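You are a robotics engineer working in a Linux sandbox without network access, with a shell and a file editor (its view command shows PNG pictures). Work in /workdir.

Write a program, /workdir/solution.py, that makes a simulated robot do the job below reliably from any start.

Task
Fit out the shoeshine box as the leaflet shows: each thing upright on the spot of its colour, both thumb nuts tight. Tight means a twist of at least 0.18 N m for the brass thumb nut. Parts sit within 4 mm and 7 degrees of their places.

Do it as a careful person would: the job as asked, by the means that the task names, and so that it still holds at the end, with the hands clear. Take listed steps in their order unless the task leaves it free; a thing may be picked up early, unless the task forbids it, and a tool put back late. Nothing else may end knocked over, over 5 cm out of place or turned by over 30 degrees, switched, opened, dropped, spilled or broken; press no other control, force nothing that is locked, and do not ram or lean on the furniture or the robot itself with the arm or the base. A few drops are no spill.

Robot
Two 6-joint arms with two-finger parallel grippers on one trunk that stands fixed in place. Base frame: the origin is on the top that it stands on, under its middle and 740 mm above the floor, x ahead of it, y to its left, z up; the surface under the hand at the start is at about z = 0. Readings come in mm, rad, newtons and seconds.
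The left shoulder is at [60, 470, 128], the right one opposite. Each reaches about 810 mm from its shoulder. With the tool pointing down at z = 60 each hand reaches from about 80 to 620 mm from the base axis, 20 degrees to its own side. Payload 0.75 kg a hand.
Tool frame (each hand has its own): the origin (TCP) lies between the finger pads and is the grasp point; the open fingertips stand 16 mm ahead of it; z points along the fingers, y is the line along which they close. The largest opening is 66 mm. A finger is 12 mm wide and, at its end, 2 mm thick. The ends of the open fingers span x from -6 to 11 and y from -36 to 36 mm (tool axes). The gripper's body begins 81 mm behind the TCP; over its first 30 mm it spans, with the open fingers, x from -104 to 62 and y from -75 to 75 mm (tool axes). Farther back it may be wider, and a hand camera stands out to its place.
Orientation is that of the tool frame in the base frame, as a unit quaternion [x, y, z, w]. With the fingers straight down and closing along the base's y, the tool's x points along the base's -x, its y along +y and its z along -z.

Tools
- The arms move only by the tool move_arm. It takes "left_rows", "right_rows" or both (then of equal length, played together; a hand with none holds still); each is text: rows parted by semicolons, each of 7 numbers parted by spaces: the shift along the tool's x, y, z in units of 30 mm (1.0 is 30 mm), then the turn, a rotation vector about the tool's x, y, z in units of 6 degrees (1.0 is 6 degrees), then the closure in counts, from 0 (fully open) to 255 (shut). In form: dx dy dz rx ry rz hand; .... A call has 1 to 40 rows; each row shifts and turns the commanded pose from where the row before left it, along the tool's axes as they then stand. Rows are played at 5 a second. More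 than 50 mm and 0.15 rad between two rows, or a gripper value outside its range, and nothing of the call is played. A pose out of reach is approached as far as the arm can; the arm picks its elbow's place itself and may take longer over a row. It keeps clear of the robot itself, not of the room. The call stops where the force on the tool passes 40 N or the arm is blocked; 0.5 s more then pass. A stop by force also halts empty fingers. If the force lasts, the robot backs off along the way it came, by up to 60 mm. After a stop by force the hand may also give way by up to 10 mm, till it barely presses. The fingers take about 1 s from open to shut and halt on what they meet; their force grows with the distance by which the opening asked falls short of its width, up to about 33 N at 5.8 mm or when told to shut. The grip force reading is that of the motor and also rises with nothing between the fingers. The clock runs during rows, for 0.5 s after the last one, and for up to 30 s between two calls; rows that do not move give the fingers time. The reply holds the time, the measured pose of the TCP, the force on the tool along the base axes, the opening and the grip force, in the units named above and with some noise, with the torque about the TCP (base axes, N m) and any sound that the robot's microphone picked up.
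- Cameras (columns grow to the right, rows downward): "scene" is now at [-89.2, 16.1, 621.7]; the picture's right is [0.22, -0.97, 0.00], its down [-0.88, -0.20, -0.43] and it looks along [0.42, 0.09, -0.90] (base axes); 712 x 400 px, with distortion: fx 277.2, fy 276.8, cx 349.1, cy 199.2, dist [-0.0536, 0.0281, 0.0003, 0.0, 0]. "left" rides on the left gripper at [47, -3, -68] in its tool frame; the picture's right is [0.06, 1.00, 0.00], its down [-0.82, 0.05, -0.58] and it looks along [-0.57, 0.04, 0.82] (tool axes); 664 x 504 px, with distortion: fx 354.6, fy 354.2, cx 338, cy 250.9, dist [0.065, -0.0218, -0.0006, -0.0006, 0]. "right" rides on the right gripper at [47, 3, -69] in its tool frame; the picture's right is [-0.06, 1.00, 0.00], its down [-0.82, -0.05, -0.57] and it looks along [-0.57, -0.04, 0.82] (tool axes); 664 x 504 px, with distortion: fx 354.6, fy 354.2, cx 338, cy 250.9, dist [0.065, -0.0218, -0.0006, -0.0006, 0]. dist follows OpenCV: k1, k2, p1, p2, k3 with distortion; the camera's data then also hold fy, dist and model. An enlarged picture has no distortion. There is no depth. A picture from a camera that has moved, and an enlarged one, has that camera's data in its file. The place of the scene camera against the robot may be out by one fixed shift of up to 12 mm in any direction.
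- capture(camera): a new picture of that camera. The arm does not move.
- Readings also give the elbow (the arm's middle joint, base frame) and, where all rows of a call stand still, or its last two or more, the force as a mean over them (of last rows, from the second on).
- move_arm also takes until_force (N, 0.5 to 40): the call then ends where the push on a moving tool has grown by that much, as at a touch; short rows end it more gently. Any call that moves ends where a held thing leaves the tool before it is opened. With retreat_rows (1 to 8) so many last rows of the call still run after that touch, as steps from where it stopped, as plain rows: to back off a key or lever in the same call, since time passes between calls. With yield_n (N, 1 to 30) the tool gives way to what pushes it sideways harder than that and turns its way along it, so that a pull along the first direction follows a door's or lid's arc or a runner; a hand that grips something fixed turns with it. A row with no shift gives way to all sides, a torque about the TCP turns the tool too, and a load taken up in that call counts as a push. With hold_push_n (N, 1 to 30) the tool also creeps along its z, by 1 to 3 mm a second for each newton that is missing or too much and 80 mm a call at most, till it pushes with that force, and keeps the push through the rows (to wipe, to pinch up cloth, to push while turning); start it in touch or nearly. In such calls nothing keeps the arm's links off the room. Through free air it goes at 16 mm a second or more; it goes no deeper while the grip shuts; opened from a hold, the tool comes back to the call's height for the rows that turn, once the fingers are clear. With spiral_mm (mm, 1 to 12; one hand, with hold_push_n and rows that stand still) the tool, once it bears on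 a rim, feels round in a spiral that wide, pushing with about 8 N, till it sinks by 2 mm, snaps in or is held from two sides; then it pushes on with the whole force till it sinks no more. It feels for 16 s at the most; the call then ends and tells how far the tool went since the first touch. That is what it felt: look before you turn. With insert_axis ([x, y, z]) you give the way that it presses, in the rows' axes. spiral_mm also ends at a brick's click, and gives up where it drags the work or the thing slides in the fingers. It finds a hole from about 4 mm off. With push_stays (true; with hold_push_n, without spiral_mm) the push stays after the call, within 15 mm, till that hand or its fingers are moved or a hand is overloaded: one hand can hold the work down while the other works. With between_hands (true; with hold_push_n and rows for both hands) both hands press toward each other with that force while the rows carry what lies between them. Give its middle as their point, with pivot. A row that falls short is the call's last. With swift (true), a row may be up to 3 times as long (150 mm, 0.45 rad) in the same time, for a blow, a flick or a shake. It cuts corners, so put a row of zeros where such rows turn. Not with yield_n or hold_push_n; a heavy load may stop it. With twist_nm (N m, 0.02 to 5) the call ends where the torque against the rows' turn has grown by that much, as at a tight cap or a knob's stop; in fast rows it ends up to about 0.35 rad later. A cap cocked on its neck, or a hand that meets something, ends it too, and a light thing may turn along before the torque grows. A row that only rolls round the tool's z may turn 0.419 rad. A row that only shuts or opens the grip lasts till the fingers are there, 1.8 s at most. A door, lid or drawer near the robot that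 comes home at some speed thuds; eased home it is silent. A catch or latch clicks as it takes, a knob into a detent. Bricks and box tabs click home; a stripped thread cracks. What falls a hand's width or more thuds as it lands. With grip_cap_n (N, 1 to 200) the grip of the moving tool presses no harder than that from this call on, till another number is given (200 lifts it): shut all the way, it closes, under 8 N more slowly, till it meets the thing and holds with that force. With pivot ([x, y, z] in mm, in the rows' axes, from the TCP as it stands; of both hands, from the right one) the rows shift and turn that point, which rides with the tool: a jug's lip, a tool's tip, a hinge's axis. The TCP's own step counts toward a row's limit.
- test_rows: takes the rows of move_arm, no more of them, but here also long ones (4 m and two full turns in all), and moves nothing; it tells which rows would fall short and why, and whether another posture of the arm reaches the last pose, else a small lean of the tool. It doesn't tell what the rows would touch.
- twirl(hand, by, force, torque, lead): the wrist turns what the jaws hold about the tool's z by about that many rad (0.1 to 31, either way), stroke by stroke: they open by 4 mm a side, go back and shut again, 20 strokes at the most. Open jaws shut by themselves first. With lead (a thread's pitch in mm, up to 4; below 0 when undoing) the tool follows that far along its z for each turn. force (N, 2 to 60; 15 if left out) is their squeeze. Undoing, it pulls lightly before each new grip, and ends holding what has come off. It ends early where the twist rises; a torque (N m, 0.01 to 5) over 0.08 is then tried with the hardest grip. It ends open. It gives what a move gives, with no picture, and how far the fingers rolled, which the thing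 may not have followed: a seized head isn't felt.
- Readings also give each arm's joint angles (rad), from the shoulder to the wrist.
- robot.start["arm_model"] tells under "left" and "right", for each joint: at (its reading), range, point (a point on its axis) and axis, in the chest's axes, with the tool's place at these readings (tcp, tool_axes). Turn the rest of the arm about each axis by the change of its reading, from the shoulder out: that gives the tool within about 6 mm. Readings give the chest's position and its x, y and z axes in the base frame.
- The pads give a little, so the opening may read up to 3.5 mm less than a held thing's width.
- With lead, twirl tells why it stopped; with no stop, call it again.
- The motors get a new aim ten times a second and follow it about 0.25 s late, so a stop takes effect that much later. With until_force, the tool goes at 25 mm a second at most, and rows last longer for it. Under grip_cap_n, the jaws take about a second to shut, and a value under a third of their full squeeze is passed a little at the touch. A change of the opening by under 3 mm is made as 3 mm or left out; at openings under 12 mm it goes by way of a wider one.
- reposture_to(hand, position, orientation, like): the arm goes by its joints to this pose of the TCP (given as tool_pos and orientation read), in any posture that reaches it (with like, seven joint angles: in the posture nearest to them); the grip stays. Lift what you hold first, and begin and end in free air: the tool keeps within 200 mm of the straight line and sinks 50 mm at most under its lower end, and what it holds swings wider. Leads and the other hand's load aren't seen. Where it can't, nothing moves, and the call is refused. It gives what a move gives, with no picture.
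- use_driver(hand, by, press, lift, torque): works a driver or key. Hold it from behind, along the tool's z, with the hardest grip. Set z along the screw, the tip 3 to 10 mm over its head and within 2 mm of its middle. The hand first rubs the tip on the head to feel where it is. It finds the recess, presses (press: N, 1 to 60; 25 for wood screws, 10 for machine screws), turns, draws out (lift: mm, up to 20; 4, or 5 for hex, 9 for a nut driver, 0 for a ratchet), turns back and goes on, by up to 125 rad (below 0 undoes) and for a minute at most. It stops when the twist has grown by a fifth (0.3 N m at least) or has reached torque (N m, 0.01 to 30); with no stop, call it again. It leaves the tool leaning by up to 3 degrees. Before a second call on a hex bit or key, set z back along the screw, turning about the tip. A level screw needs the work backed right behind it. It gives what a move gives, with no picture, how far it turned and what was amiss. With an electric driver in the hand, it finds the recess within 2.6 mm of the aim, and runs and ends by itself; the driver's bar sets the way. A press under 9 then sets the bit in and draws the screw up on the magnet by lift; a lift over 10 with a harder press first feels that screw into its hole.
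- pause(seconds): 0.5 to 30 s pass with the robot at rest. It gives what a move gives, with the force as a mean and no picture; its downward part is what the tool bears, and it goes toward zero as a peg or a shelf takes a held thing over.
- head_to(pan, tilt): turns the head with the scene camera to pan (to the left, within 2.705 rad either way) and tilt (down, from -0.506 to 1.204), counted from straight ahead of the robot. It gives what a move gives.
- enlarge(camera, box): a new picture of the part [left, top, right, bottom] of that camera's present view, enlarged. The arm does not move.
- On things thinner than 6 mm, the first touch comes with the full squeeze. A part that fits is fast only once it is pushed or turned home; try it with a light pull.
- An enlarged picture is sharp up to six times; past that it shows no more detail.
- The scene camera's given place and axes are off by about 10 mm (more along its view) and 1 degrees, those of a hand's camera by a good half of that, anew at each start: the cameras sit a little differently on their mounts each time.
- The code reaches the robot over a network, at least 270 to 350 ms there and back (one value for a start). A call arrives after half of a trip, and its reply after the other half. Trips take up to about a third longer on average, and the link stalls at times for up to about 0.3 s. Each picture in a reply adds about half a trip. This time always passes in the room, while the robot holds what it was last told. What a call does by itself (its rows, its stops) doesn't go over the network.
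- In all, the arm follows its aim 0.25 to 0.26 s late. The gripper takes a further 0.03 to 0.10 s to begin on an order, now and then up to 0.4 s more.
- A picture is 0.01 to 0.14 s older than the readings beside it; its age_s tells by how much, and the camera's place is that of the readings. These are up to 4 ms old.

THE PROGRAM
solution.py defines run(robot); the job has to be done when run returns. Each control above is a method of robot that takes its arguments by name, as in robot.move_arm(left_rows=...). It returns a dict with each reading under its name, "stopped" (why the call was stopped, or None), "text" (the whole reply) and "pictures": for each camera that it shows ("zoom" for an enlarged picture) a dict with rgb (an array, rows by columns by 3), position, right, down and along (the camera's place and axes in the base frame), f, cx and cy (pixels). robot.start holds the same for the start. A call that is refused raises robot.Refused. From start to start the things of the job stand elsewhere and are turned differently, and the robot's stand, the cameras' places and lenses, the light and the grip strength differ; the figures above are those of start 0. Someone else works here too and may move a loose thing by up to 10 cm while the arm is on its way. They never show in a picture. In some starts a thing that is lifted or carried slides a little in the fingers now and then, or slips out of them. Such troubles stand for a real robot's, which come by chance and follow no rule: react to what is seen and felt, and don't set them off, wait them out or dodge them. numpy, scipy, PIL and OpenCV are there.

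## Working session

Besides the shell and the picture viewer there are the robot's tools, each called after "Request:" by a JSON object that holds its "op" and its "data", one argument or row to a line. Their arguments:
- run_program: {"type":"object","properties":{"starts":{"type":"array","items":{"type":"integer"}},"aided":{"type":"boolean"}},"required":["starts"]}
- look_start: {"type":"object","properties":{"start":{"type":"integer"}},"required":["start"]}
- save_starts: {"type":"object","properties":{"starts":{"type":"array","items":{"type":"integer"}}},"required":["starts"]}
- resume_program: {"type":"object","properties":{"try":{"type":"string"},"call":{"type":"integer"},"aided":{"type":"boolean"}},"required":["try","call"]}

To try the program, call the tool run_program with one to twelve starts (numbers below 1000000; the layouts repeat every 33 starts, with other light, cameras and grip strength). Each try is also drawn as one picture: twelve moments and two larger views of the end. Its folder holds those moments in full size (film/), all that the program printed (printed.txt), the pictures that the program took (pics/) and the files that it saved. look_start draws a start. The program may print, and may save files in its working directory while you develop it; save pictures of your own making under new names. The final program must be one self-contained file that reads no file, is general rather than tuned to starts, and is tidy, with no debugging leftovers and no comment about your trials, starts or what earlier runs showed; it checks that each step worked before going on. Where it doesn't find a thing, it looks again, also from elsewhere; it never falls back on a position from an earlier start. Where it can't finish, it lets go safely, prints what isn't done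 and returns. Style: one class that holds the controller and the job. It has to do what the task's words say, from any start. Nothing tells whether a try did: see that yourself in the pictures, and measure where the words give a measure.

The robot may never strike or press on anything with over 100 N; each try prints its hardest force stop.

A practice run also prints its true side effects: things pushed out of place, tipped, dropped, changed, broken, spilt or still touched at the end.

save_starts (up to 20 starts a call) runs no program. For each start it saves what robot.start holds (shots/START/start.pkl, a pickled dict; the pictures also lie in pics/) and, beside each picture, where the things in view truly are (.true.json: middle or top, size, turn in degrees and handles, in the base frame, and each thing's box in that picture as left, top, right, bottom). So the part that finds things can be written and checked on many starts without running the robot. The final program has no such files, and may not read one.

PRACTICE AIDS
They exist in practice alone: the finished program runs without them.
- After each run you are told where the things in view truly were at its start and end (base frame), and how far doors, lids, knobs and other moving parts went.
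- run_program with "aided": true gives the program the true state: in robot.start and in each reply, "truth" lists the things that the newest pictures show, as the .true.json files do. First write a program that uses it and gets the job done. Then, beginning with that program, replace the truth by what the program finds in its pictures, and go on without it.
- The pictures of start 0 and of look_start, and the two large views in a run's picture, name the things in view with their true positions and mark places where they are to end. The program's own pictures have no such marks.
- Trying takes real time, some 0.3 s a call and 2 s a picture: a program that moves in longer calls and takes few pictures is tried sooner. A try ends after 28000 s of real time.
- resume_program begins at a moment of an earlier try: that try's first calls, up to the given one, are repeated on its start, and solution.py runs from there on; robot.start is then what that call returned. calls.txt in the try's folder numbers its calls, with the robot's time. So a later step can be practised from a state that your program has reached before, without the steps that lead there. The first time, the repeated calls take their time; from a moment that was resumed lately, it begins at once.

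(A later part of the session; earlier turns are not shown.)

```bash
cd /workdir; cat src/p1_geometry.py
```

```text
"""Fits out the shoeshine box as its leaflet shows.

Every thing has a small solid model whose edges are fitted to the pictures. One Kalman filter
joins these fits into the places of the things and the errors of the arms and cameras. Grasps
and paths are planned over a height map of the table. Lengths are in mm, angles in rad, and a
pose is a 4 x 4 matrix.
"""
import math
from collections import Counter
from contextlib import suppress
from functools import lru_cache
from itertools import product
from types import SimpleNamespace

import cv2
import numpy as np
from scipy.spatial import ConvexHull
from scipy.spatial.transform import Rotation


# ---------------------------------------------------------------------------- poses

def shift(x=0.0, y=0.0, z=0.0):
    pose = np.eye(4)
    pose[:3, 3] = x, y, z
    return pose


def turn(x=0.0, y=0.0, z=0.0):
    pose = np.eye(4)
    pose[:3, :3] = cv2.Rodrigues(np.array([x, y, z], float))[0]
    return pose


def twist(six):
    """The pose with this shift and rotation vector."""
    pose = turn(*six[3:])
    pose[:3, 3] = six[:3]
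    return pose


def untwist(pose):
    return np.r_[pose[:3, 3], Rotation.from_matrix(pose[:3, :3]).as_rotvec()]


def inverse(pose):
    back = np.eye(4)
    back[:3, :3] = pose[:3, :3].T
    back[:3, 3] = -pose[:3, :3].T @ pose[:3, 3]
    return back


def apply(pose, points):
    return np.asarray(points) @ pose[:3, :3].T + pose[:3, 3]


def slerp(start, end, share):
    return start @ twist(share * untwist(inverse(start) @ end))


def yaw_of(pose):
    return math.atan2(pose[1, 0], pose[0, 0])


def tilt_of(pose):
    return math.acos(np.clip(pose[2, 2], -1, 1))


def level(pose, z):
    """The upright pose at the same place and heading, at height z."""
    return shift(pose[0, 3], pose[1, 3], z) @ turn(z=yaw_of(pose))


# ---------------------------------------------------------------------------- solids

COLOURS = dict(
    table=(150, 147, 137), dark=(95, 58, 40), floor=(150, 118, 80), light=(150, 112, 65),
    brass=(160, 120, 25), blue=(35, 80, 170), white=(195, 197, 210), yellow=(180, 145, 25),
    black=(70, 70, 77), red=(165, 40, 40), green=(45, 115, 55), sole=(38, 68, 62),
    shade=(75, 56, 32), hole=(25, 18, 14), bore=(150, 112, 25), robot=(54, 54, 58),
    rib=(40, 40, 42), paper=(190, 190, 195), label=(150, 150, 160))
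# Against the table, as logarithms: red less green, blue less green, least and most lightness.
TINTS = dict(
    red=(0.95, 0.08, -1.0, -0.3), green=(-0.6, -0.38, -1.0, -0.35), blue=(-0.55, 0.6, -1.0, -0.2),
    yellow=(0.16, -0.85, -0.9, 0.25), black=(-0.04, 0.12, -1.5, -0.6), white=(-0.03, 0.09, -0.1, 0.4),
    dark=(0.27, -0.12, -1.3, -0.45), light=(0.19, -0.27, -1.0, -0.1), sole=(-0.36, 0.02, -1.3, -0.7),
    paper=(-0.025, 0.075, 0.1, 0.4), table=(0, 0, -0.45, 0.06), glare=(-0.04, -0.33, 0.05, 0.4))


def solid(corners, colour, lines=(), rings=(), cone=None):
    """A convex body, with the lines, rings and round side that a camera may see as edges."""
    corners = np.array(corners, float)
    planes = np.unique(ConvexHull(corners).equations.round(6), axis=0)
    faces = planes[:, :3].copy()
    if cone:
        faces[:, 0], faces[:, 1] = np.hypot(faces[:, 0], faces[:, 1]), 0
    middle = (corners.min(0) + corners.max(0)) / 2
    return SimpleNamespace(
        corners=corners, planes=planes, faces=faces, colour=COLOURS[colour], middle=middle,
        radius=np.linalg.norm(corners - middle, axis=1).max(), frame=np.eye(4),
        lines=[(corners[i], corners[j]) for i, j in lines], rings=rings, cone=cone)


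def block(xs, ys, zs, colour):
    lines = [(i, i | bit) for i in range(8) for bit in (1, 2, 4) if not i & bit]
    return solid(list(product(xs, ys, zs)), colour, lines)


def cone(low, high, colour, x=0.0, y=0.0, rings=(0, 1), side=True):
    """An upright cone between two circles, each given as (radius, height)."""
    around = np.arange(32) * np.pi / 16
    circles = [(x, y, *low), (x, y, *high)]
    corners = [(x + 1.002 * r * np.cos(a), y + 1.002 * r * np.sin(a), z)
               for r, z in (low, high) for a in around]
    body = solid(corners, colour, rings=[circles[i] for i in rings], cone=circles)
    body.cone = circles if side else None
    return body


def disc(radius, z, colour, x=0.0, y=0.0):
    return cone((radius, z), (radius, z + 0.05), colour, x, y, rings=(1,), side=False)


def wedge(corners, colour, lines=()):
    """A wedge that rises from its first corner to its third, cut into steps for the height map."""
    body = solid(corners, colour, lines)
    (low, y, foot), (high, _, top) = corners[0], corners[2]
    back = body.corners[:, 0].min()
    body.steps = [np.array(list(product((low + (high - low) * k / 20, back), (-y, y),
                                        [foot + (top - foot) * (k + 1) / 20]))) for k in range(20)]
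    return body


def moved(body, pose):
    """A body at another pose; its lines, rings and round side stay in its own frame."""
    return SimpleNamespace(**dict(
        vars(body), corners=apply(pose, body.corners), planes=body.planes @ inverse(pose),
        faces=body.faces @ pose[:3, :3].T, middle=apply(pose, body.middle), frame=pose @ body.frame))


def skin(solids, spacing, facing):
    """Points over those faces of the solids that do not look away from a direction."""
    points = []
    for body in solids:
        hull = ConvexHull(body.corners)
        for a, b, c in body.corners[hull.simplices[hull.equations[:, :3] @ facing > -0.3]]:
            n = int(max(np.linalg.norm([b - a, c - a, c - b], axis=1)) / spacing * 1.5) + 1
            i, j = np.nonzero(np.add.outer(np.arange(n + 1), np.arange(n + 1)) <= n)
            points.append(a + np.outer(i / n, b - a) + np.outer(j / n, c - a))
    points = np.vstack(points)
    thinned = points[np.unique(np.round(points / spacing), axis=0, return_index=True)[1]]
    return np.vstack([thinned] + [body.corners for body in solids if len(body.corners) < 20])


# ---------------------------------------------------------------------------- the things

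FLOOR, RIM, POST_TOP, STUD_TOP, STUD_X, SLOT_X = 12.0, 46.0, 122.0, 147.0, 126.0, 39.0
BAR_TOP = POST_TOP + 12
FINGERTIP, PADS = shift(3.6, 0, 15.8), shift(3.6, 0, 8)
LEANS = (-0.45, -0.22, 0, 0.17, 0.34, 0.51, 0.68)
STEEP_LEANS = (-0.68, -0.5, -0.3, 0, 0.3, 0.65, 0.89)
SPOTS = dict(blue=(-79, 35), white=(0, 35), yellow=(79, 35),
             black=(-79, -35), red=(0, -35), green=(79, -35))
SOLE = [(-84, 0), (-80.2, 11.3), (-67.4, 19.3), (-51.7, 21), (-26.3, 18.4), (0, 18.3),
        (25.7, 27.6), (43.9, 30.3), (61.3, 30.2), (74.8, 25.6), (82.5, 17), (84.8, 8.5),
        (74.4, -8.6), (62.3, -19.4), (42.9, -29.2), (26.2, -30.3), (-24.5, -23.1), (-66, -19.7),
        (-79.8, -12.1)]


def box_solids():
    solids = [block((-116, 116), (-68, 68), (4, FLOOR), "floor")]
    for s in (-1, 1):
        solids += [block((-124, 124), (68 * s, 76 * s), (4, RIM), "dark"),
                   block((116 * s, 124 * s), (-68, 68), (4, RIM), "dark"),
                   block((116 * s, 135.8 * s), (-19.8, 19.8), (FLOOR, POST_TOP), "dark"),
                   cone((4, POST_TOP), (4, STUD_TOP), "brass", STUD_X * s, rings=(), side=False)]
        for t in (-1, 1):
            solids.append(block((110 * s, 116 * s), (2.9 * t, 6.9 * t), (FLOOR, 42), "dark"))
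            solids += [block((x + 2.9 * t, x + 6.9 * t), (62 * s, 68 * s), (FLOOR, 42), "dark")
                       for x in (-SLOT_X, SLOT_X)]
    return solids + [disc(22, FLOOR, colour, *spot) for colour, spot in SPOTS.items()]


def holder_solids():
    return [block((-50, 50), (-45, 45), (0, 12), "dark")] + [
        block((-45, 45), (y + 4.2 * s, y + 8.2 * s), (12, 26), "dark")
        for y in (-35, 0, 35) for s in (-1, 1)]


def divider_solids(upper, lower):
    """A divider from its upper and lower stretches; the walls of an upper notch lie in shade."""
    walls = [x for xs in upper for x in xs][1:-1]
    return ([block(xs, (-2.5, 2.5), (22, 44), "light") for xs in upper]
            + [block(xs, (-2.5, 2.5), (0, 22), "light") for xs in lower]
            + [solid(block((x - 0.02, x + 0.02), (-2.48, 2.48), (22, 43.98), "shade").corners,
                     "shade") for x in walls])


def bottle_solids(colour):
    return [cone((20, 0), (20, 69.5), colour), cone((20, 69.5), (10, 79), colour, rings=()),
            cone((12.7, 80), (12.7, 94.8), colour)]


def jar_solids(colour):
    """The side of the lowest part is left out, as its pale label hardly shows against the table."""
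    return [cone((23, 0), (23, 23), colour, rings=(0,), side=False),
            cone((23, 23), (23, 32), colour, rings=()),
            cone((23, 32), (20.5, 40), colour, rings=(), side=False),
            cone((22.3, 40), (22.3, 55.6), colour)]


def brush_solids():
    return [cone((16, 0), (15, 17), "black", rings=(), side=False),
            cone((17, 17), (17, 27.3), "yellow"),
            cone((17, 27.3), (8, 33), "yellow", rings=(), side=False),
            cone((8, 33), (8, 60), "yellow", rings=()),
            cone((8, 60), (10.2, 75), "yellow", rings=(1,))]


def nut_solids():
    return [cone((9, 0), (9, 5.4), "brass", rings=(0,), side=False), disc(4.2, -0.05, "bore"),
            cone((15.15, 5.4), (15, 16), "brass"), disc(4.2, 16, "bore")]


def bar_solids():
    solids = [block((-140, 140), (-15.9, 15.9), (0, 12), "dark")]
    for s in (-1, 1):
        solids += [disc(4.65, 12, "hole", STUD_X * s),
                   cone((4, 12), (3.4, 23), "light", 35 * s, rings=(), side=False)]
    return solids


def footrest_solids():
    solids = []
    for part in ([16, 17, 18, 0, 1, 2, 3, 4], [4, 5, 15, 16], list(range(5, 16))):
        n = len(part)
        lines = [(i + k, (i + 1) % n + k) for i in range(n) for k in (0, n)
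                 if (part[(i + 1) % n] - part[i]) % len(SOLE) == 1]
        solids.append(solid([(*SOLE[i], z) for z in (0, 12) for i in part], "sole", lines))
    return (solids + [disc(4.3, 12, "hole", x) for x in (-35, 35)]
            + [block((-49.9, -43.1), (-17.8, 17.8), (12, 21.6), "rib")]
            + [block((x - 2, x + 2), (-12.1, 20), (12, 13), "rib") for x in (8, 18, 48, 58)])


def leaflet_solids():
    corners = [(x, y, z) for y in (-210, 210) for x, z in ((0, 0), (-193, 0), (-153, 265))]
    return [wedge(corners, "paper", [(0, 3), (2, 5), (0, 2), (3, 5)])]


def rings(*circles, x=0.0, y=0.0):
    """Eight points on each level circle, given as (radius, height)."""
    return [(x + radius * math.cos(a), y + radius * math.sin(a), z)
            for radius, z in circles for a in np.arange(8) * np.pi / 4]


def on_sheet(*rows):
    """Points on the leaflet, from rows of (height along the sheet, places across it)."""
    return [(-up / 2, y, 0.866 * up) for up, ys in rows for y in ys]


def abreast(*rows):
    """Points to both sides of a round thing's axis, from rows of (distance, height)."""
    return [(0, side * y, z) for y, z in rows for side in (-1, 1)]


def kind(solids, marks, symmetry=1, width=0.0, tip=0.0, offsets=(0,), seats=(), gates=(),
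         hangs=False, leans=LEANS):
    """What is known of a sort of thing.

    marks: colours, each with points that show it and points that do not;
    symmetry: how many turns about its upright leave it the same (24 stands for round);
    width, tip, offsets: its width in the grip, the fingertips' height and their places along it;
    seats: its places in the box; gates: heights over the seat where it may catch on the way in;
    hangs: whether it is gripped above its middle, so that it hangs upright;
    leans: how the fingers may lean when they grip it.
    """
    flips = (0,) if symmetry > 1 and seats else (0, np.pi)
    return SimpleNamespace(
        solids=solids, width=width, tip=tip, seats=seats, gates=gates,
        hangs=hangs, give=np.array([1, 1, 1, 1, 0.15 if hangs else 1, 1]),
        marks=[(colour, list(inside), list(outside)) for colour, inside, outside in marks],
        grasps=[shift(offset, 0, tip) @ turn(z=flip)
                @ shift(6 * math.sin(lean), 0, 5 * abs(math.sin(lean))) @ turn(y=np.pi - lean)
                @ inverse(FINGERTIP) for offset, lean, flip in product(offsets, leans, flips)],
        turns=[turn(z=2 * np.pi * k / symmetry) for k in range(symmetry)], round=symmetry > 2,
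        top=max(body.corners[:, 2].max() for body in solids),
        skin=skin(solids, 5, (0, 0, -1)) if width else None, rest=np.eye(4), falls=[], righted=None)


def may_fall(sort, solids, angle, height, middle, offsets, **marks):
    """Adds a way in which a round thing may come to lie, a quarter turn on from the last one.

    It is then tipped by an angle, and the point of its axis at middle lies at a height. With no
    marks of its own, it stands on its head and looks much as before.
    """
    rest = shift(z=height) @ turn(y=angle) @ shift(z=-middle)
    marks = [(colour, *(apply(rest, abreast(*rows)) for rows in pair)) for colour, pair in marks.items()]
    fall = kind([moved(body, rest) for body in solids], marks or sort.marks, 1 if marks else 24,
                sort.width, max(2.5, height - 8), offsets, leans=STEEP_LEANS)
    fall.rest, fall.righted = rest, [sort, *sort.falls][-1]
    sort.falls.append(fall)
    return sort


def cell_kind(solids, colour, inside, outside, width, tip):
    return kind(solids, [(colour, rings(*inside), rings(*outside))], 24, width, tip,
                seats=[shift(*SPOTS[colour], FLOOR)], gates=(44,), hangs=True)


def bottle_kind(colour):
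    sort = cell_kind(bottle_solids(colour), colour, [(6, 95), (15, 74)], [(21, 95), (28, 74)], 40, 54)
    labelled = [cone((20, 0), (20, 69.5), "label", rings=()), *sort.solids[1:]]
    return may_fall(sort, labelled, np.pi / 2, 20, 45, (-18, 0, 14),
                    anything=(product([12], (8, 25, 42, 60)), [(0, -22), *product([33], (10, 35, 60))]),
                    **{colour: ([(10, 73), (5, 83), (5, 91)], [(24, 88), (0, 118)])})


def jar_kind(colour):
    sort = cell_kind(jar_solids(colour), colour, [(6, 56), (16, 56)], [(30, 56)], 44.6, 41)
    return may_fall(sort, sort.solids, np.pi / 2, 23, 28, (-10, 20),
                    anything=(product([14], (5, 18)), [(37, 12), (0, -24)]),
                    **{colour: (product((5, 14), (34, 50)), [(37, 45), (0, 80), (5, 12)])})


def brush_kind():
    sort = cell_kind(brush_solids(), "yellow", [(4, 75), (3, 52), (12, 30)], [(18, 75), (25, 30)], 18, 52)
    return may_fall(sort, sort.solids, np.pi / 2 + 0.14, 13, 54, (-6, 8),
                    yellow=([(11, 22), (2, 36), (2, 50), (3, 70)], [(18, 55), (0, 92)]),
                    anything=([(9, 5), (9, 12)], [(28, 8)]))


def nut_kind():
    sort = kind(nut_solids(), [("brass", rings((10, 16)), rings((22, 16)))], 24, 29.5, 4, (-3.3, 2),
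                [shift(x, 0, BAR_TOP) for x in (-STUD_X, STUD_X)], (13,))
    may_fall(sort, sort.solids, np.pi / 2, 15, 10.7, (0,),
             brass=([(3, 10.7), (9, 10.7)], [(26, 10.7), (0, -14), (0, 34)]))
    return may_fall(sort, sort.solids, np.pi, 5.3, 10.7, (0,))


def divider_kind(upper, lower, offsets, seats, gates):
    end = upper[-1][1]
    marks = [("light", product(np.linspace(8 - end, end - 8, 8), [0], (30, 40)),
              product((-end - 10, end + 10), [0], (30, 40)))]
    return kind(divider_solids(upper, lower), marks, 2, 5, 23, offsets, seats, gates)


SHORT_DIVIDER = divider_kind(
    [(-67, 67)], [(-67, -3), (3, 67)], (-55, -42, -33, -24),
    [shift(x, 0, FLOOR) @ turn(z=np.pi / 2) for x in (-SLOT_X, SLOT_X)], (44, 31, 22))
NUT = nut_kind()
KINDS = {
    "box": kind(box_solids(), [(colour, rings((10, FLOOR), x=x, y=y), ())
                               for colour, (x, y) in SPOTS.items()]
                + [("dark", product(range(-100, 101, 40), (-72, 72), [RIM]), ())],
                1, 39.6, POST_TOP - 20, (-STUD_X, STUD_X), leans=LEANS[1:-2]),
    "leaflet": kind(leaflet_solids(), [(
        "paper", on_sheet((292, (60, 120, 200)), (245, (-135, -35, 80)), (150, (-125, 55)),
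                          *[(up, (-201, -25, 15, 201)) for up in (14, 45, 75)]),
        on_sheet((45, (-220, -130, -70, 60, 140, 220)), (210, (-220, -150, -50, 50, 150, 220)),
                 (-10, (-190, 0, 190)), (314, (-190, 0, 190))))]),
    "holder": kind(holder_solids(), [("dark", product((-40, 0, 40), (-42, -18, 18, 42), [16]),
                                      rings((80, 16)))], 2),
    "long divider": divider_kind([(-115, -42.2), (-35.8, 35.8), (42.2, 115)], [(-115, 115)],
                                 (-60, -15, 0, 15, 60), [shift(z=FLOOR)], (30,)),
    "short divider 1": SHORT_DIVIDER,
    "short divider 2": SHORT_DIVIDER,
    "brush": brush_kind(),
    "white bottle": bottle_kind("white"),
    "blue bottle": bottle_kind("blue"),
    "green jar": jar_kind("green"),
    "red jar": jar_kind("red"),
    "black jar": jar_kind("black"),
    "bar": kind(bar_solids(), [("dark", product(range(-132, 133, 24), (-9, 9), [12]),
                                [*product((-150, 150), (-9, 0, 9), [12]),
                                 *product((-120, -40, 40, 120), (-26, 26), [12])])],
                2, 32, 3, (-122, -60, -15, 0, 15, 60, 122), [shift(z=POST_TOP)], (25,)),
    "nut 1": NUT,
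    "nut 2": NUT,
    "footrest": kind(footrest_solids(), [("sole", [(0.92 * x, 0.7 * y, 12) for x, y in SOLE],
                                          [(1.1 * x, 1.4 * y, 12) for x, y in SOLE])],
                     1, 43, 3, (-14,), [shift(z=BAR_TOP)], (11,)),
}
IN_HOLDER = {"long divider": shift(0, 35, 12), "short divider 1": shift(0, 0, 12),
             "short divider 2": shift(0, -35, 12)}
STEPS = [name for name in KINDS if KINDS[name].seats]
PLAINEST_FIRST = ("box", "leaflet", "holder", "bar", "footrest", "blue bottle", "green jar",
                  "red jar", "black jar", "brush", "white bottle", "nut 1", "nut 2")


# ---------------------------------------------------------------------------- the robot

HANDS = ("left", "right")
UPPER_ARM, FOREARM, WRIST = 305.9, 300.0, 199.7
LOWEST = np.array([-2.9, -1.5, 0.28, -1.6, 0.2, -2.95])
HIGHEST = np.array([2.9, 1.38, 2.8, 1.6, 2.1, 2.95])
LEVERS = np.array([600, 600, 450, 250, 250, 250])
CLOSURES = ((0, 5.6, 9.9, 22.1, 34.9, 49.9, 66), (255, 235, 215, 170, 120, 60, 0))
HAND_BODY = [block((-38, 30), (-76, 76), (-110, -81), "robot"),
             block((38, 62), (-14, 14), (-100, -71), "robot"),
             block((-114, -38), (-24, 24), (-140, -92), "robot"),
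             block((-40, 32), (-32, 32), (-225, -110), "robot")]
HAND_CORNERS = np.vstack([body.corners for body in HAND_BODY])
LINK = [block((-33, 33), (-33, 33), (-20, 310), "robot")]
UPPER_ARM_BACK = [(-85, y, 300) for y in (-25, 25)]
FOREARM_UNDERSIDE = [(35, y, z) for y in (-30, 0, 30) for z in range(150, 320, 15)]
ARM_BASE = [solid(apply(turn(z=np.pi / 8), rings((108, 0), (108, 11))), "robot"),
            cone((74, 11), (74, 78), "robot"), cone((52, 78), (52, 165), "robot"),
            block((-210, -60), (-55, 55), (0, 70), "robot")]
# By height, how near to the axis of its base the robot lets a hand come.
KEEP_OUT = ((15, 30, 98, 102), (107, 115, 115, 0))
POLE = [cone((56, 0), (56, 20), "robot"), cone((40, 20), (40, 130), "robot"),
        wedge([(x, y, z) for y in (-32, 32) for x, z in ((25, 130), (-40, 130), (-210, 560))],
              "robot")]


def links(shoulder, joints):
    """The frames of upper arm, forearm and tool; the z of each runs along its link."""
    waist, lift, elbow, roll, pitch, spin = joints
    upper = shift(*shoulder) @ turn(z=waist) @ turn(y=lift)
    fore = upper @ shift(z=UPPER_ARM) @ turn(y=elbow)
    tool = fore @ shift(z=FOREARM) @ turn(z=roll) @ turn(y=pitch) @ turn(z=spin) @ shift(z=WRIST)
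    return upper, fore, tool


def joints_for(shoulder, tool):
    """The joints, elbow up, that give this pose; beyond reach, those of the stretched arm."""
    x, y, z = tool[:3, 3] - WRIST * tool[:3, 2] - shoulder
    out = math.hypot(x, y)
    bend = (out * out + z * z - UPPER_ARM ** 2 - FOREARM ** 2) / (2 * UPPER_ARM * FOREARM)
    elbow = math.acos(max(-1.0, min(1.0, bend)))
    waist = math.atan2(y, x)
    lift = math.atan2(out, z) - math.atan2(FOREARM * math.sin(elbow),
                                           UPPER_ARM + FOREARM * math.cos(elbow))
    rest = (turn(z=waist) @ turn(y=lift + elbow)).T @ tool
    return np.array([waist, lift, elbow, math.atan2(rest[1, 2], rest[0, 2]),
                     math.acos(max(-1.0, min(1.0, rest[2, 2]))),
                     math.atan2(rest[2, 1], -rest[2, 0])])


def joint_errors(errors, joints):
    """How far the joints stand from their readings: offsets, and give under the arm's weight."""
    upper, fore = math.sin(joints[1]), math.sin(joints[1] + joints[2])
    hand = math.sin(joints[1] + joints[2] + joints[4])
    return errors[:6] + (0, errors[6] * upper + errors[7] * fore, errors[8] * fore, 0,
                         errors[9] * hand, 0)


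@lru_cache(maxsize=64)
def finger_solids(opening):
    sections = [((-1.35, 8.6), (-0.1, 1.5), 15.8), ((-19, 18.3), (4.9, 23.5), -33),
                ((-27, 26), (7.2, 27), -55), ((-27, 28), (9.7, 27), -81)]
    return [solid([(x, s * (opening / 2 + y), z) for xs, ys, z in sections
                   for x, y in product(xs, ys)], "robot", [(0, 2), (2, 3), (0, 4), (3, 7)])
            for s in (-1, 1)]


@lru_cache(maxsize=64)
def hand_skin(opening):
    return np.vstack([skin(finger_solids(opening), 3.5, (0, 0, 1)), skin(HAND_BODY, 7, (0, 0, 1))])


# ---------------------------------------------------------------------------- height map

MAP_CORNER, MAP_CELL, MAP_SHAPE = np.array([-260, -860]), 2.0, (860, 540)
MARGINS = (2, 4, 8, 14, 26, 40)
TABLE_NEAR, TABLE_WIDTH, RACK_CORNER = -80, 1260, (-765, 35)


def height_maps(bodies, edges):
    """How high things stand over each cell of the table, grown by each of the margins.

    A wall rises at the table's far edge, and a rack stands off the near end of its left edge;
    edges tells where these two are.
    """
    heights = np.full(MAP_SHAPE, -50, np.float32)
    parts = [apply(pose, corners) for pose, solids in bodies for body in solids
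             for corners in getattr(body, "steps", [body.corners])]
    for corners in sorted(parts, key=lambda corners: corners[:, 2].max()):
        cells = np.round((corners[:, :2] - MAP_CORNER) / MAP_CELL).astype(np.int32)
        cv2.fillConvexPoly(heights, cv2.convexHull(cells), float(corners[:, 2].max()))
    wall, rack = (edges + [(0, 0), RACK_CORNER] - MAP_CORNER) // int(MAP_CELL)
    heights[:, wall[0]:] = heights[rack[1]:, :rack[0]] = 1000
    sizes = [2 * int(margin / MAP_CELL) + 1 for margin in MARGINS]
    return [cv2.dilate(heights, cv2.getStructuringElement(cv2.MORPH_ELLIPSE, (size, size)))
            + margin * (0.7 + margin / 100) for size, margin in zip(sizes, MARGINS)]


def clearance(maps, points, floor):
    """The widest margin that all points keep; 0 if they touch a thing or are under floor."""
    if points[:, 2].min() < floor:
        return 0
    cells = ((points[:, :2] - MAP_CORNER) / MAP_CELL + 0.5).astype(int)
    index = np.ravel_multi_index((cells[:, 1], cells[:, 0]), MAP_SHAPE, mode="clip")
    heights = points[:, 2]
    for margin, grown in zip(MARGINS[::-1], maps[::-1]):
        near = heights < grown.take(index)
        if not near.any():
            return margin
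        index, heights = index[near], heights[near]
    return 0
```

```bash
cd /workdir; cat src/p2_vision.py
```

```text
# ---------------------------------------------------------------------------- fitting edges

FEW_EDGES = 30  # With fewer edge points in view, a fit can bear a belief out but not overturn it.


def camera_pose(picture):
    pose = shift(*picture["position"])
    left, _, right = np.linalg.svd(np.c_[picture["right"], picture["down"], picture["along"]])
    pose[:3, :3] = left @ right
    return pose


def make_view(camera, picture):
    """A picture without distortion, with its camera's data."""
    rgb = np.asarray(picture["rgb"])
    focal = np.array([picture["f"], picture.get("fy", picture["f"])])
    centre = np.array([picture["cx"], picture["cy"]])
    valid = np.ones(rgb.shape[:2], np.uint8)
    if "dist" in picture:
        lens = np.array([[focal[0], 0, centre[0]], [0, focal[1], centre[1]], [0, 0, 1]])
        grid = cv2.initUndistortRectifyMap(lens, np.asarray(picture["dist"], float), None, lens,
                                           rgb.shape[1::-1], cv2.CV_32FC1)
        rgb = cv2.remap(rgb, *grid, cv2.INTER_CUBIC, borderMode=cv2.BORDER_REPLICATE)
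        valid = cv2.remap(valid, *grid, cv2.INTER_NEAREST)
    return SimpleNamespace(
        camera=camera, pose=camera_pose(picture), focal=focal, centre=centre, rgb=rgb, slopes={},
        image=cv2.GaussianBlur(rgb.astype(np.float32) / 20, (0, 0), 0.7),
        valid=cv2.erode(valid, np.ones((9, 9)), borderValue=0))


def project(view, points):
    return points[..., :2] / np.maximum(points[..., 2:], 1.0) * view.focal + view.centre


def sample(image, pixels):
    """The image at a two-dimensional array of pixel places; 0 outside."""
    return cv2.remap(image, np.clip(pixels, -9, 9999).astype(np.float32), None, cv2.INTER_LINEAR)


def cast(view, bodies, pixels):
    """Depth, colour, slant and plane of the nearest solid's face behind each pixel."""
    rays = np.c_[(pixels - view.centre) / view.focal, np.ones(len(pixels))]
    units = rays / np.linalg.norm(rays, axis=1, keepdims=True)
    depth, face, plane = np.full(len(rays), 1e6), np.zeros((len(rays), 3)), np.ones((len(rays), 4))
    colour = np.tile(np.array(COLOURS["table"], float), (len(rays), 1))
    for pose, solids in bodies:
        eye = inverse(pose)[:3, 3]
        for body in solids:
            middle = apply(pose, body.middle)
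            index = np.nonzero(middle @ middle - (units @ middle) ** 2 < body.radius ** 2 + 0.1)[0]
            if not len(index):
                continue
            slope = rays[index] @ (pose[:3, :3] @ body.planes[:, :3].T) + 1e-12
            meet = -(body.planes[:, :3] @ eye + body.planes[:, 3]) / slope
            entry = np.where(slope < 0, meet, -1e9)
            near = entry.max(1)
            hit = (near < np.where(slope > 0, meet, 1e9).min(1)) & (near > 1) & (near < depth[index])
            index, met = index[hit], entry[hit].argmax(1)
            depth[index], colour[index] = near[hit], body.colour
            face[index] = body.faces[met] @ pose[:3, :3].T
            plane[index] = body.planes[met] @ inverse(pose)
    return depth, colour, face, plane


def edge_points(body, eye, spacing):
    """Points along a solid's edges as seen from eye, and the edges' directions there."""
    eye, lines = apply(inverse(body.frame), eye), list(body.lines)
    points, tangents = [np.zeros((0, 3))], [np.zeros((0, 3))]
    if body.cone:
        (x, y, r0, z0), (_, _, r1, z1) = body.cone
        radius = r0 + (r1 - r0) * (eye[2] - z0) / (z1 - z0)
        spread = math.acos(np.clip(radius / (math.hypot(eye[0] - x, eye[1] - y) + 1e-6), -1, 1))
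        for a in math.atan2(eye[1] - y, eye[0] - x) + np.array([-spread, spread]):
            out = np.array([math.cos(a), math.sin(a), 0])
            lines.append(((x, y, z0) + r0 * out, (x, y, z1) + r1 * out))
    for start, end in lines:
        length = np.linalg.norm(end - start)
        n = max(2, int(length / spacing))
        points.append(start + np.outer((np.arange(n) + 0.5) / n, end - start))
        tangents.append(np.tile((end - start) / length, (n, 1)))
    for x, y, radius, z in body.rings:
        a = np.linspace(0, 2 * np.pi, max(16, int(2 * np.pi * radius / spacing)), False)
        points.append(np.c_[x + radius * np.cos(a), y + radius * np.sin(a), 0 * a + z])
        tangents.append(np.c_[-np.sin(a), np.cos(a), 0 * a])
    return apply(body.frame, np.vstack(points)), np.vstack(tangents) @ body.frame[:3, :3].T


def visible_edges(view, pose, solids, others):
    """The edge points that the camera should see, with their normals and changes of colour."""
    eye = inverse(pose)[:3, 3]
    spacing = min(6 * np.linalg.norm(eye) / view.focal[0], 6)
    points, tangents = map(np.vstack, zip(*(edge_points(body, eye, spacing) for body in solids)))
    seen = apply(pose, points)
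    pixels = project(view, seen)
    along = project(view, seen + 0.1 * tangents @ pose[:3, :3].T) - pixels
    length = np.linalg.norm(along, axis=1)
    size = np.maximum(seen[:, 2], 1) / view.focal[0]
    keep = (seen[:, 2] > 15) & (length * size > 0.025) & (sample(view.valid, pixels[None])[0] > 0)
    points, pixels, size, seen = points[keep], pixels[keep], size[keep], seen[keep]
    normals = along[keep, ::-1] * (-1, 1) / length[keep, None]
    close = np.maximum(0.45, 0.12 / size)
    across = np.array([-close - 1.4, -close, close, close + 1.4])[..., None] * normals
    depth, colour, face, plane = [part.reshape(4, len(points), *part.shape[1:]) for part in cast(
        view, [(pose, solids)] + others, (pixels + across).reshape(-1, 2))]
    flush = np.abs((plane[..., :3] * seen).sum(2) + plane[..., 3]) < 0.05
    depth = np.where(flush, 0, depth - seen[:, 2])

    def same(i, j):
        return ((np.abs(colour[i] - colour[j]).sum(1) < 1)
                & (np.linalg.norm(face[i] - face[j], axis=1) < 0.5)
                & (np.abs(depth[i] - depth[j]) < 3 + 15 * size))

    keep = ((np.minimum(depth[1], depth[2]) > -5 - 3 * size)
            & (np.maximum(depth[1], depth[2]) > -1 - 2 * size)
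            & ~same(1, 2) & same(0, 1) & same(2, 3))
    before, after = colour[0, keep], colour[3, keep]
    changes = np.array([1.25 * after + 20 - 0.8 * before, 0.8 * after - 1.25 * before - 20])
    return SimpleNamespace(points=points[keep], normals=normals[keep], size=size[keep],
                           changes=changes / np.linalg.norm(changes, axis=2, keepdims=True),
                           weight=np.where(np.linalg.norm(after - before, axis=1) > 30, 1, 0.35))


def edge_strength(slope, changes):
    """0 to 1: how well a colour slope across an edge agrees with it, whichever side is lit."""
    steep = np.linalg.norm(slope, axis=-1) + 1e-6
    agree = np.maximum((slope * changes[0]).sum(-1), (slope * changes[1]).sum(-1)) / steep
    return np.clip(0.1 + agree, 0, 1) * steep ** 2 / (steep ** 2 + 0.05)


def match_edges(view, pixels, edges, spread):
    """For each edge point, how far along its normal the picture has an edge, and how good."""
    reach = int(2 * spread + 1)
    line = pixels[:, None] + np.arange(-reach - 2, reach + 3)[:, None] * edges.normals[:, None]
    along = edges.normals[:, None, ::-1] * (-1, 1)
    profile = sum(sample(view.image, line + step * along) for step in (-1.5, 0, 1.5)) / 3
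    slope = (profile[:, 2:] - profile[:, :-2]) / 2
    steep = np.linalg.norm(slope, axis=2)
    before, here, after = steep[:, :-2], steep[:, 1:-1], steep[:, 2:]
    bend = np.minimum(before - 2 * here + after, -1e-6)
    offset = np.arange(-reach, reach + 1) + np.clip((before - after) / (2 * bend), -0.5, 0.5)
    good = edge_strength(slope[:, 1:-1], edges.changes[:, :, None]) * (here >= before) * (here > after)
    best = (good * np.exp(-0.5 * (offset / spread) ** 2)).argmax(1)
    rows = np.arange(len(best))
    return offset[rows, best], good[rows, best]


def edge_jacobian(view, pose, edges):
    """How each edge point moves along its normal, in pixels, when the thing shifts and turns."""
    seen = apply(pose, edges.points)
    flat = edges.normals * view.focal / seen[:, 2:]
    push = np.c_[flat, -(flat * seen[:, :2]).sum(1) / seen[:, 2]] @ pose[:3, :3]
    return np.c_[push, np.cross(edges.points, push)]


def blurred_slopes(view, blur):
    if blur not in view.slopes:
        soft = cv2.GaussianBlur(view.image, (0, 0), blur) * (blur / 2)
        view.slopes[blur] = [cv2.Sobel(soft, cv2.CV_32F, *axis, ksize=1) / 2
                             for axis in ((1, 0), (0, 1))]
    return view.slopes[blur]


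def importance(jacobian, edges, known):
    """Each edge point's part in a score: more for the few that alone tell of some motion."""
    spread = np.linalg.inv((jacobian.T * edges.weight) @ jacobian + 4 * known)
    leverage = edges.weight * ((jacobian @ spread) * jacobian).sum(1)
    return (leverage / leverage.sum() + edges.weight / edges.weight.sum()) / 2


def search(view, pose, edges, prior):
    """The move within the prior that best lays the edges on the picture, from coarse to fine."""
    jacobian = edge_jacobian(view, pose, edges)
    spread = math.sqrt(((jacobian @ prior) * jacobian).sum(1).mean())
    if spread < 1.5:
        return np.zeros(6)
    random = np.random.default_rng(0)
    known, stiff = np.linalg.inv(prior), jacobian.T @ jacobian / len(jacobian)
    some = np.searchsorted(importance(jacobian, edges, known).cumsum(), (np.arange(150) + 0.5) / 150)
    some, weight = np.unique(some, return_counts=True)
    normals, weight = edges.normals[some], weight / 150
    moves = random.multivariate_normal(np.zeros(6), 2 * prior, 1500)
    for blur in [b for b in (12, 8, 5, 3.5, 2.5) if b < 0.6 * spread] + [2, 1.5]:
        turned = edges.points[some] @ Rotation.from_rotvec(moves[:, 3:]).as_matrix().swapaxes(1, 2)
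        pixels = project(view, apply(pose, turned + moves[:, None, :3]))
        slope = sum(sample(image, pixels) * normals[:, [axis]]
                    for axis, image in enumerate(blurred_slopes(view, blur)))
        score = (edge_strength(slope / 2, edges.changes[:, some]) @ weight
                 - 0.003 * ((moves @ known) * moves).sum(1))
        best = moves[np.argsort(-score)[:30]]
        jitter = np.linalg.inv(known + 3 * stiff / blur ** 2)
        moves = np.vstack([best, best.repeat(20, 0)
                           + random.multivariate_normal(np.zeros(6), jitter, 600, "ignore")])
    return moves[0]


def track(view, pose, solids, prior, others):
    """Fits a thing near pose. others(move) gives the bodies around it, in the camera's frame.

    Gives its move, the covariance of that and the share of its edges that were found;
    or None if too little of it is in view.
    """
    move, known = np.zeros(6), np.linalg.inv(prior)
    for stage, spread in enumerate((0, 2.5, 2, 1.5, 1.2, 1)):
        if stage in (0, 1, 4):
            edges = visible_edges(view, pose @ twist(move), solids, others(move))
            if edges.weight.sum() < 10:
                return None
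        if not spread:
            move = search(view, pose, edges, prior)
            continue
        now = pose @ twist(move)
        miss, good = match_edges(view, project(view, apply(now, edges.points)), edges, spread)
        jacobian, step = edge_jacobian(view, now, edges), np.zeros(6)
        noise = np.hypot(0.4, 0.12 / edges.size)
        trust = np.clip(1.5 * good - 0.25, 0, 1) * edges.weight / noise ** 2 / max(1, len(good) / 60)
        for _ in range(4):
            weight = trust / (1 + ((miss - jacobian @ step) / (1.4 * spread * noise)) ** 2)
            information = (jacobian.T * weight) @ jacobian + known
            step = np.linalg.solve(information, (jacobian.T * weight) @ miss - known @ move)
        move = move + step
    edges.found = (good > 0.2) & (np.abs(miss - jacobian @ step) < 2.5 * noise)
    return SimpleNamespace(move=move, covariance=np.linalg.inv(information), edges=edges, count=len(good),
                           share=edges.found @ importance(jacobian, edges, known),
                           surprise=math.sqrt(move @ known @ move))


def outdoes(fit, other):
    """Whether a fit is clearly the better one, and not merely by having fewer edges in view."""
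    merit = fit.merit * math.sqrt(min(1, fit.count / other.count))
    return fit.count >= FEW_EDGES and merit > other.merit + 0.05 + 4 / fit.count


# ---------------------------------------------------------------------------- finding colours

def tints(view, table):
    """Each pixel's tint against that of the table, which most of these pixels show."""
    logs, size = np.log(view.image * 20 + 6), np.array(view.rgb.shape[1::-1])

    def terms(pixels):
        u, v = np.moveaxis(pixels / size - 0.5, -1, 0)
        return np.stack([u ** 0, u, v, u * u, u * v, v * v], -1)

    values, basis = sample(logs, table[None])[0], terms(table)
    light = np.outer(np.eye(6)[0], np.median(values, 0))
    for _ in range(6):
        weighted = basis.T / (1 + (np.linalg.norm(values - basis @ light, axis=1) / 0.12) ** 4)
        light = np.linalg.solve(weighted @ basis + np.diag([0] + [0.3] * 5), weighted @ values)
    red, green, blue = np.moveaxis(logs - terms(np.indices(size).T) @ light, -1, 0)
    return np.dstack([red - green, blue - green, (red + green + blue) / 3]).astype(np.float32)


def likeness(tint, colour):
    """0 to 1: how well tints agree with a colour, which gloss may have made paler."""
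    if colour == "anything":
        return 1 - likeness(tint, "table")
    if colour == "brass":
        return np.maximum(likeness(tint, "yellow"), likeness(tint, "glare"))
    hue, lightness = np.array(TINTS[colour][:2]), TINTS[colour][2:]
    fullness = np.clip(tint[..., :2] @ hue / (hue @ hue + 1e-9), 0.65, 1.25)
    miss = np.linalg.norm(tint[..., :2] - fullness[..., None] * hue, axis=-1)
    beyond = tint[..., 2] - np.clip(tint[..., 2], *lightness)
    return np.exp(-0.5 * ((miss / (0.03 + 0.1 * np.linalg.norm(hue))) ** 2 + (beyond / 0.1) ** 2))


def best_places(marks, symmetry, shows, taken):
    """The poses, best first and with their scores, at which marks fall on their colours.

    shows(colour, z) and taken are maps of the table, as fine as every second cell of a height map.
    """
    cell = 2 * MAP_CELL
    yaws = np.arange(1 if symmetry > 2 else 120 // symmetry) * np.pi / 60
    scores = np.zeros((len(yaws), *taken.shape), np.float32)
    for colour, inside, outside in marks:
        for points, weight in ((inside, 1.0), (outside, -0.6)):
            for x, y, z in points:
                layer = (shows(colour, round(z)) - 2 * taken * (weight > 0)) * weight
                layer = (layer / len(points) / len(marks)).astype(np.float32)
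                for score, place in zip(scores, complex(x, y) * np.exp(1j * yaws) / cell):
                    score += np.roll(layer, (-round(place.imag), -round(place.real)), (0, 1))
    places = []
    while len(places) < 5 and scores.max() > 0.3:
        k, row, column = np.unravel_index(scores.argmax(), scores.shape)
        places.append((scores.max(), shift(*MAP_CORNER + cell * np.array([column, row]))
                       @ turn(z=yaws[k])))
        alike = np.cos((yaws - yaws[k]) * symmetry) > 0.5
        scores[alike, max(0, row - 7):row + 8, max(0, column - 7):column + 8] = 0
    return places
```

```bash
cd /workdir; ls runs | tail -20; grep -E "VERDICT|TROUBLE|MISPL|REVOK|ACCEPT|SLID" runs/045_*/log.txt | sed 's/([-0-9. ]*)//g' | cut -c1-200
```

```text
044_start109
044_start110
044_start111
044_start112
044_start113
044_start114
044_start115
045_start108
045_start109
045_start113
045_start114
045_start116
045_start117
045_start118
045_start119
045_start120
045_start121
045_start122
045_start123
046_start114
runs/045_start108/log.txt:MISPLACED black jar [1.1 2.3 -0.0 | 0.0 -0.1 30.0]
runs/045_start108/log.txt:VERDICT t2000 long div 1.7/0, short div 1 1.7/0, short div 2 1.5/0, brush 3.0, white 2.6, blue 1.5, green 1.7, red 1.5, black 1.1, bar 1.4/0, nut 1 0.9, nut 2 0.6, footrest 1
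runs/045_start109/log.txt:ACCEPTED {'short divider 1'}
runs/045_start109/log.txt:TROUBLE 366 the black jar is not where it was
runs/045_start109/log.txt:VERDICT t1750 long div 1.0/0, short div 1 1.0/0, short div 2 1.2/0, brush 1.2, white 1.2, blue 1.3, green 1.1, red 1.2, black 1.7, bar 0.0/0, nut 1 0.8, nut 2 0.8, footrest 0
runs/045_start113/log.txt:ACCEPTED {'short divider 2'}
runs/045_start113/log.txt:TROUBLE 198 the short divider 1 has turned in the fingers
runs/045_start113/log.txt:REVOKED {'long divider'}
runs/045_start113/log.txt:TROUBLE 242 the long divider sticks in the box
runs/045_start113/log.txt:ACCEPTED {'long divider'}
runs/045_start113/log.txt:MISPLACED white bottle [1.2 -2.2 0.1 | 0.1 -0.1 119.9]
runs/045_start113/log.txt:MISPLACED black jar [2.8 -0.6 0.2 | 0.0 0.1 -119.8]
runs/045_start113/log.txt:VERDICT t2158 long div 1.4/0, short div 1 1.2/0, short div 2 1.0/0, brush 1.8, white 1.5, blue 1.1, green 1.8, red 2.3, black 1.7, bar 1.0/0, nut 1 1.2, nut 2 1.2, footrest 1
runs/045_start114/log.txt:SLIDE BOX 41 [334.4 42.2 -0.0 | 0.1 0.0 176.8] -> [310.4 66.2 -0.0 | -0.1 -0.0 -166.0] slack -35 -> 23
runs/045_start114/log.txt:SLID BOX 61 [310.8 63.4 -0.1 | 0.0 -0.1 -168.8] slack 16
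runs/045_start114/log.txt:TROUBLE 150 the left arm stopped on its way: out of reach
runs/045_start114/log.txt:VERDICT t2085 long div 1.0/0, short div 1 1.1/0, short div 2 1.2/0, brush 1.5, white 1.3, blue 1.8, green 1.3, red 1.3, black 2.4, bar 0.0/1, nut 1 0.7, nut 2 0.7, footrest 0
runs/045_start116/log.txt:VERDICT t1977 long div 1.0/0, short div 1 1.1/1, short div 2 1.1/0, brush 2.5, white 1.2, blue 1.6, green 2.4, red 1.9, black 1.6, bar 1.4/0, nut 1 1.4, nut 2 1.4, footrest 1
runs/045_start117/log.txt:ACCEPTED {'short divider 2'}
runs/045_start117/log.txt:VERDICT t1870 long div 1.4/0, short div 1 1.2/0, short div 2 1.7/0, brush 1.0, white 1.0, blue 1.4, green 1.2, red 1.3, black 1.9, bar 0.0/0, nut 1 0.5, nut 2 0.5, footrest 0
runs/045_start118/log.txt:VERDICT t1883 long div 1.0/0, short div 1 1.6/0, short div 2 1.0/0, brush 1.8, white 1.9, blue 1.2, green 1.7, red 1.1, black 1.8, bar 1.0/0, nut 1 1.2, nut 2 0.2, footrest 0
runs/045_start119/log.txt:ACCEPTED {'short divider 2'}
runs/045_start119/log.txt:TROUBLE 708 the footrest has turned in the fingers
runs/045_start119/log.txt:VERDICT t1818 long div 1.4/0, short div 1 1.3/0, short div 2 1.1/1, brush 2.0, white 2.0, blue 1.2, green 1.2, red 1.6, black 1.6, bar 0.0/0, nut 1 0.6, nut 2 1.6, footrest 0
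runs/045_start120/log.txt:MISPLACED black jar [1.4 -2.8 0.1 | 0.1 0.1 -149.9]
runs/045_start120/log.txt:VERDICT t1926 long div 1.0/0, short div 1 1.0/0, short div 2 1.2/0, brush 1.8, white 1.5, blue 1.1, green 1.7, red 1.5, black 1.8, bar 1.0/0, nut 1 0.2, nut 2 0.2, footrest 1
runs/045_start121/log.txt:TROUBLE 151 the short divider 1 sticks in the box
runs/045_start121/log.txt:ACCEPTED {'short divider 1'}
runs/045_start121/log.txt:TROUBLE 194 the short divider 2 has turned in the fingers
runs/045_start121/log.txt:ACCEPTED {'short divider 2'}
runs/045_start121/log.txt:TROUBLE 373 the right arm stopped on its way: stopped in row 7 (right hand): the held thing left the tool; the commanded pose is now the measured one
runs/045_start121/log.txt:VERDICT t1970 long div 1.0/0, short div 1 1.4/0, short div 2 1.3/0, brush 1.6, white 1.4, blue 1.9, green 1.4, red 1.9, black 1.0, bar 1.0/0, nut 1 0.9, nut 2 0.9, footrest 1
runs/045_start122/log.txt:ACCEPTED {'short divider 2'}
runs/045_start122/log.txt:TROUBLE 184 the short divider 1 has turned in the fingers
runs/045_start122/log.txt:VERDICT t1970 long div 1.0/0, short div 1 1.0/0, short div 2 1.4/0, brush 1.4, white 1.7, blue 1.4, green 1.7, red 1.4, black 1.7, bar 1.0/0, nut 1 0.0, nut 2 1.0, footrest 0
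runs/045_start123/log.txt:TROUBLE 650 the nut 2 is not between the fingers
runs/045_start123/log.txt:VERDICT t1842 long div 1.4/0, short div 1 1.0/0, short div 2 1.5/0, brush 1.8, white 1.6, blue 1.9, green 1.8, red 1.9, black 1.7, bar 1.4/0, nut 1 0.9, nut 2 0.4, footrest 1
```

```bash
cd /workdir; for r in runs/045_start121 runs/045_start113; do echo $r; grep -E "PLAN|DONE|STOPOVER|TROUBLE|MISPL|REVOK|ACCEPT" $r/log.txt | grep -E "divider|TROUBLE|ACCEPT|REVOK" | cut -c1-170; done; for n in 043 044 045; do echo batch $n; grep -h -E "STOPOVER short" runs/${n}_*/log.txt | wc -l; done
```

```text
runs/045_start121
== 42 t109 PLAN long divider left cost 0.4 direct True grasp [-13.1 0.0 40.0 | 0.0 170.3 0.0]
DONE long divider [0.3 -0.4 -0.3 | 0.2 0.1 0.0]
== 82 t207 PLAN short divider 1 left cost 2.6 direct False grasp [-31.1 0.0 40.0 | 0.0 170.3 0.0]
STOPOVER short divider 1 [336.5 26.3 14.1 | -4.4 -0.3 7.5]
== 129 t327 PLAN short divider 1 right cost 1.1 direct True grasp [-23.9 0.0 40.8 | 0.0 160.5 0.0]
TROUBLE 151 the short divider 1 sticks in the box
ACCEPTED {'short divider 1'}
== 157 t396 PLAN short divider 2 left cost 3.0 direct True grasp [-25.6 0.0 41.0 | 0.0 150.8 0.0]
TROUBLE 194 the short divider 2 has turned in the fingers
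ACCEPTED {'short divider 2'}
TROUBLE 373 the right arm stopped on its way: stopped in row 7 (right hand): the held thing left the tool; the commanded pose is now the measured one
runs/045_start113
== 45 t102 PLAN long divider left cost 0.6 direct True grasp [-13.1 0.0 40.0 | 0.0 170.3 0.0]
DONE long divider [0.6 -0.1 -0.3 | 0.3 0.0 0.1]
== 86 t199 PLAN short divider 2 left cost 2.4 direct False grasp [-31.1 0.0 40.0 | 0.0 170.3 0.0]
STOPOVER short divider 2 [321.2 -1.8 11.7 | 0.1 0.0 -1.0]
ACCEPTED {'short divider 2'}
== 132 t315 PLAN short divider 1 left cost 3.4 direct True grasp [-36.4 0.0 40.7 | 0.0 141.0 0.0]
TROUBLE 198 the short divider 1 has turned in the fingers
REVOKED {'long divider'}
== 223 t556 PLAN long divider right cost 0.2 direct True grasp [11.4 -0.0 38.8 | -180.0 0.0 0.0]
TROUBLE 242 the long divider sticks in the box
ACCEPTED {'long divider'}
== 252 t613 PLAN short divider 1 left cost 3.4 direct True grasp [-27.4 0.0 40.7 | 0.0 141.0 0.0]
DONE short divider 1 [-0.1 -0.2 -0.2 | -0.1 -0.1 0.1]
batch 043
0
batch 044
6
batch 045
6
```

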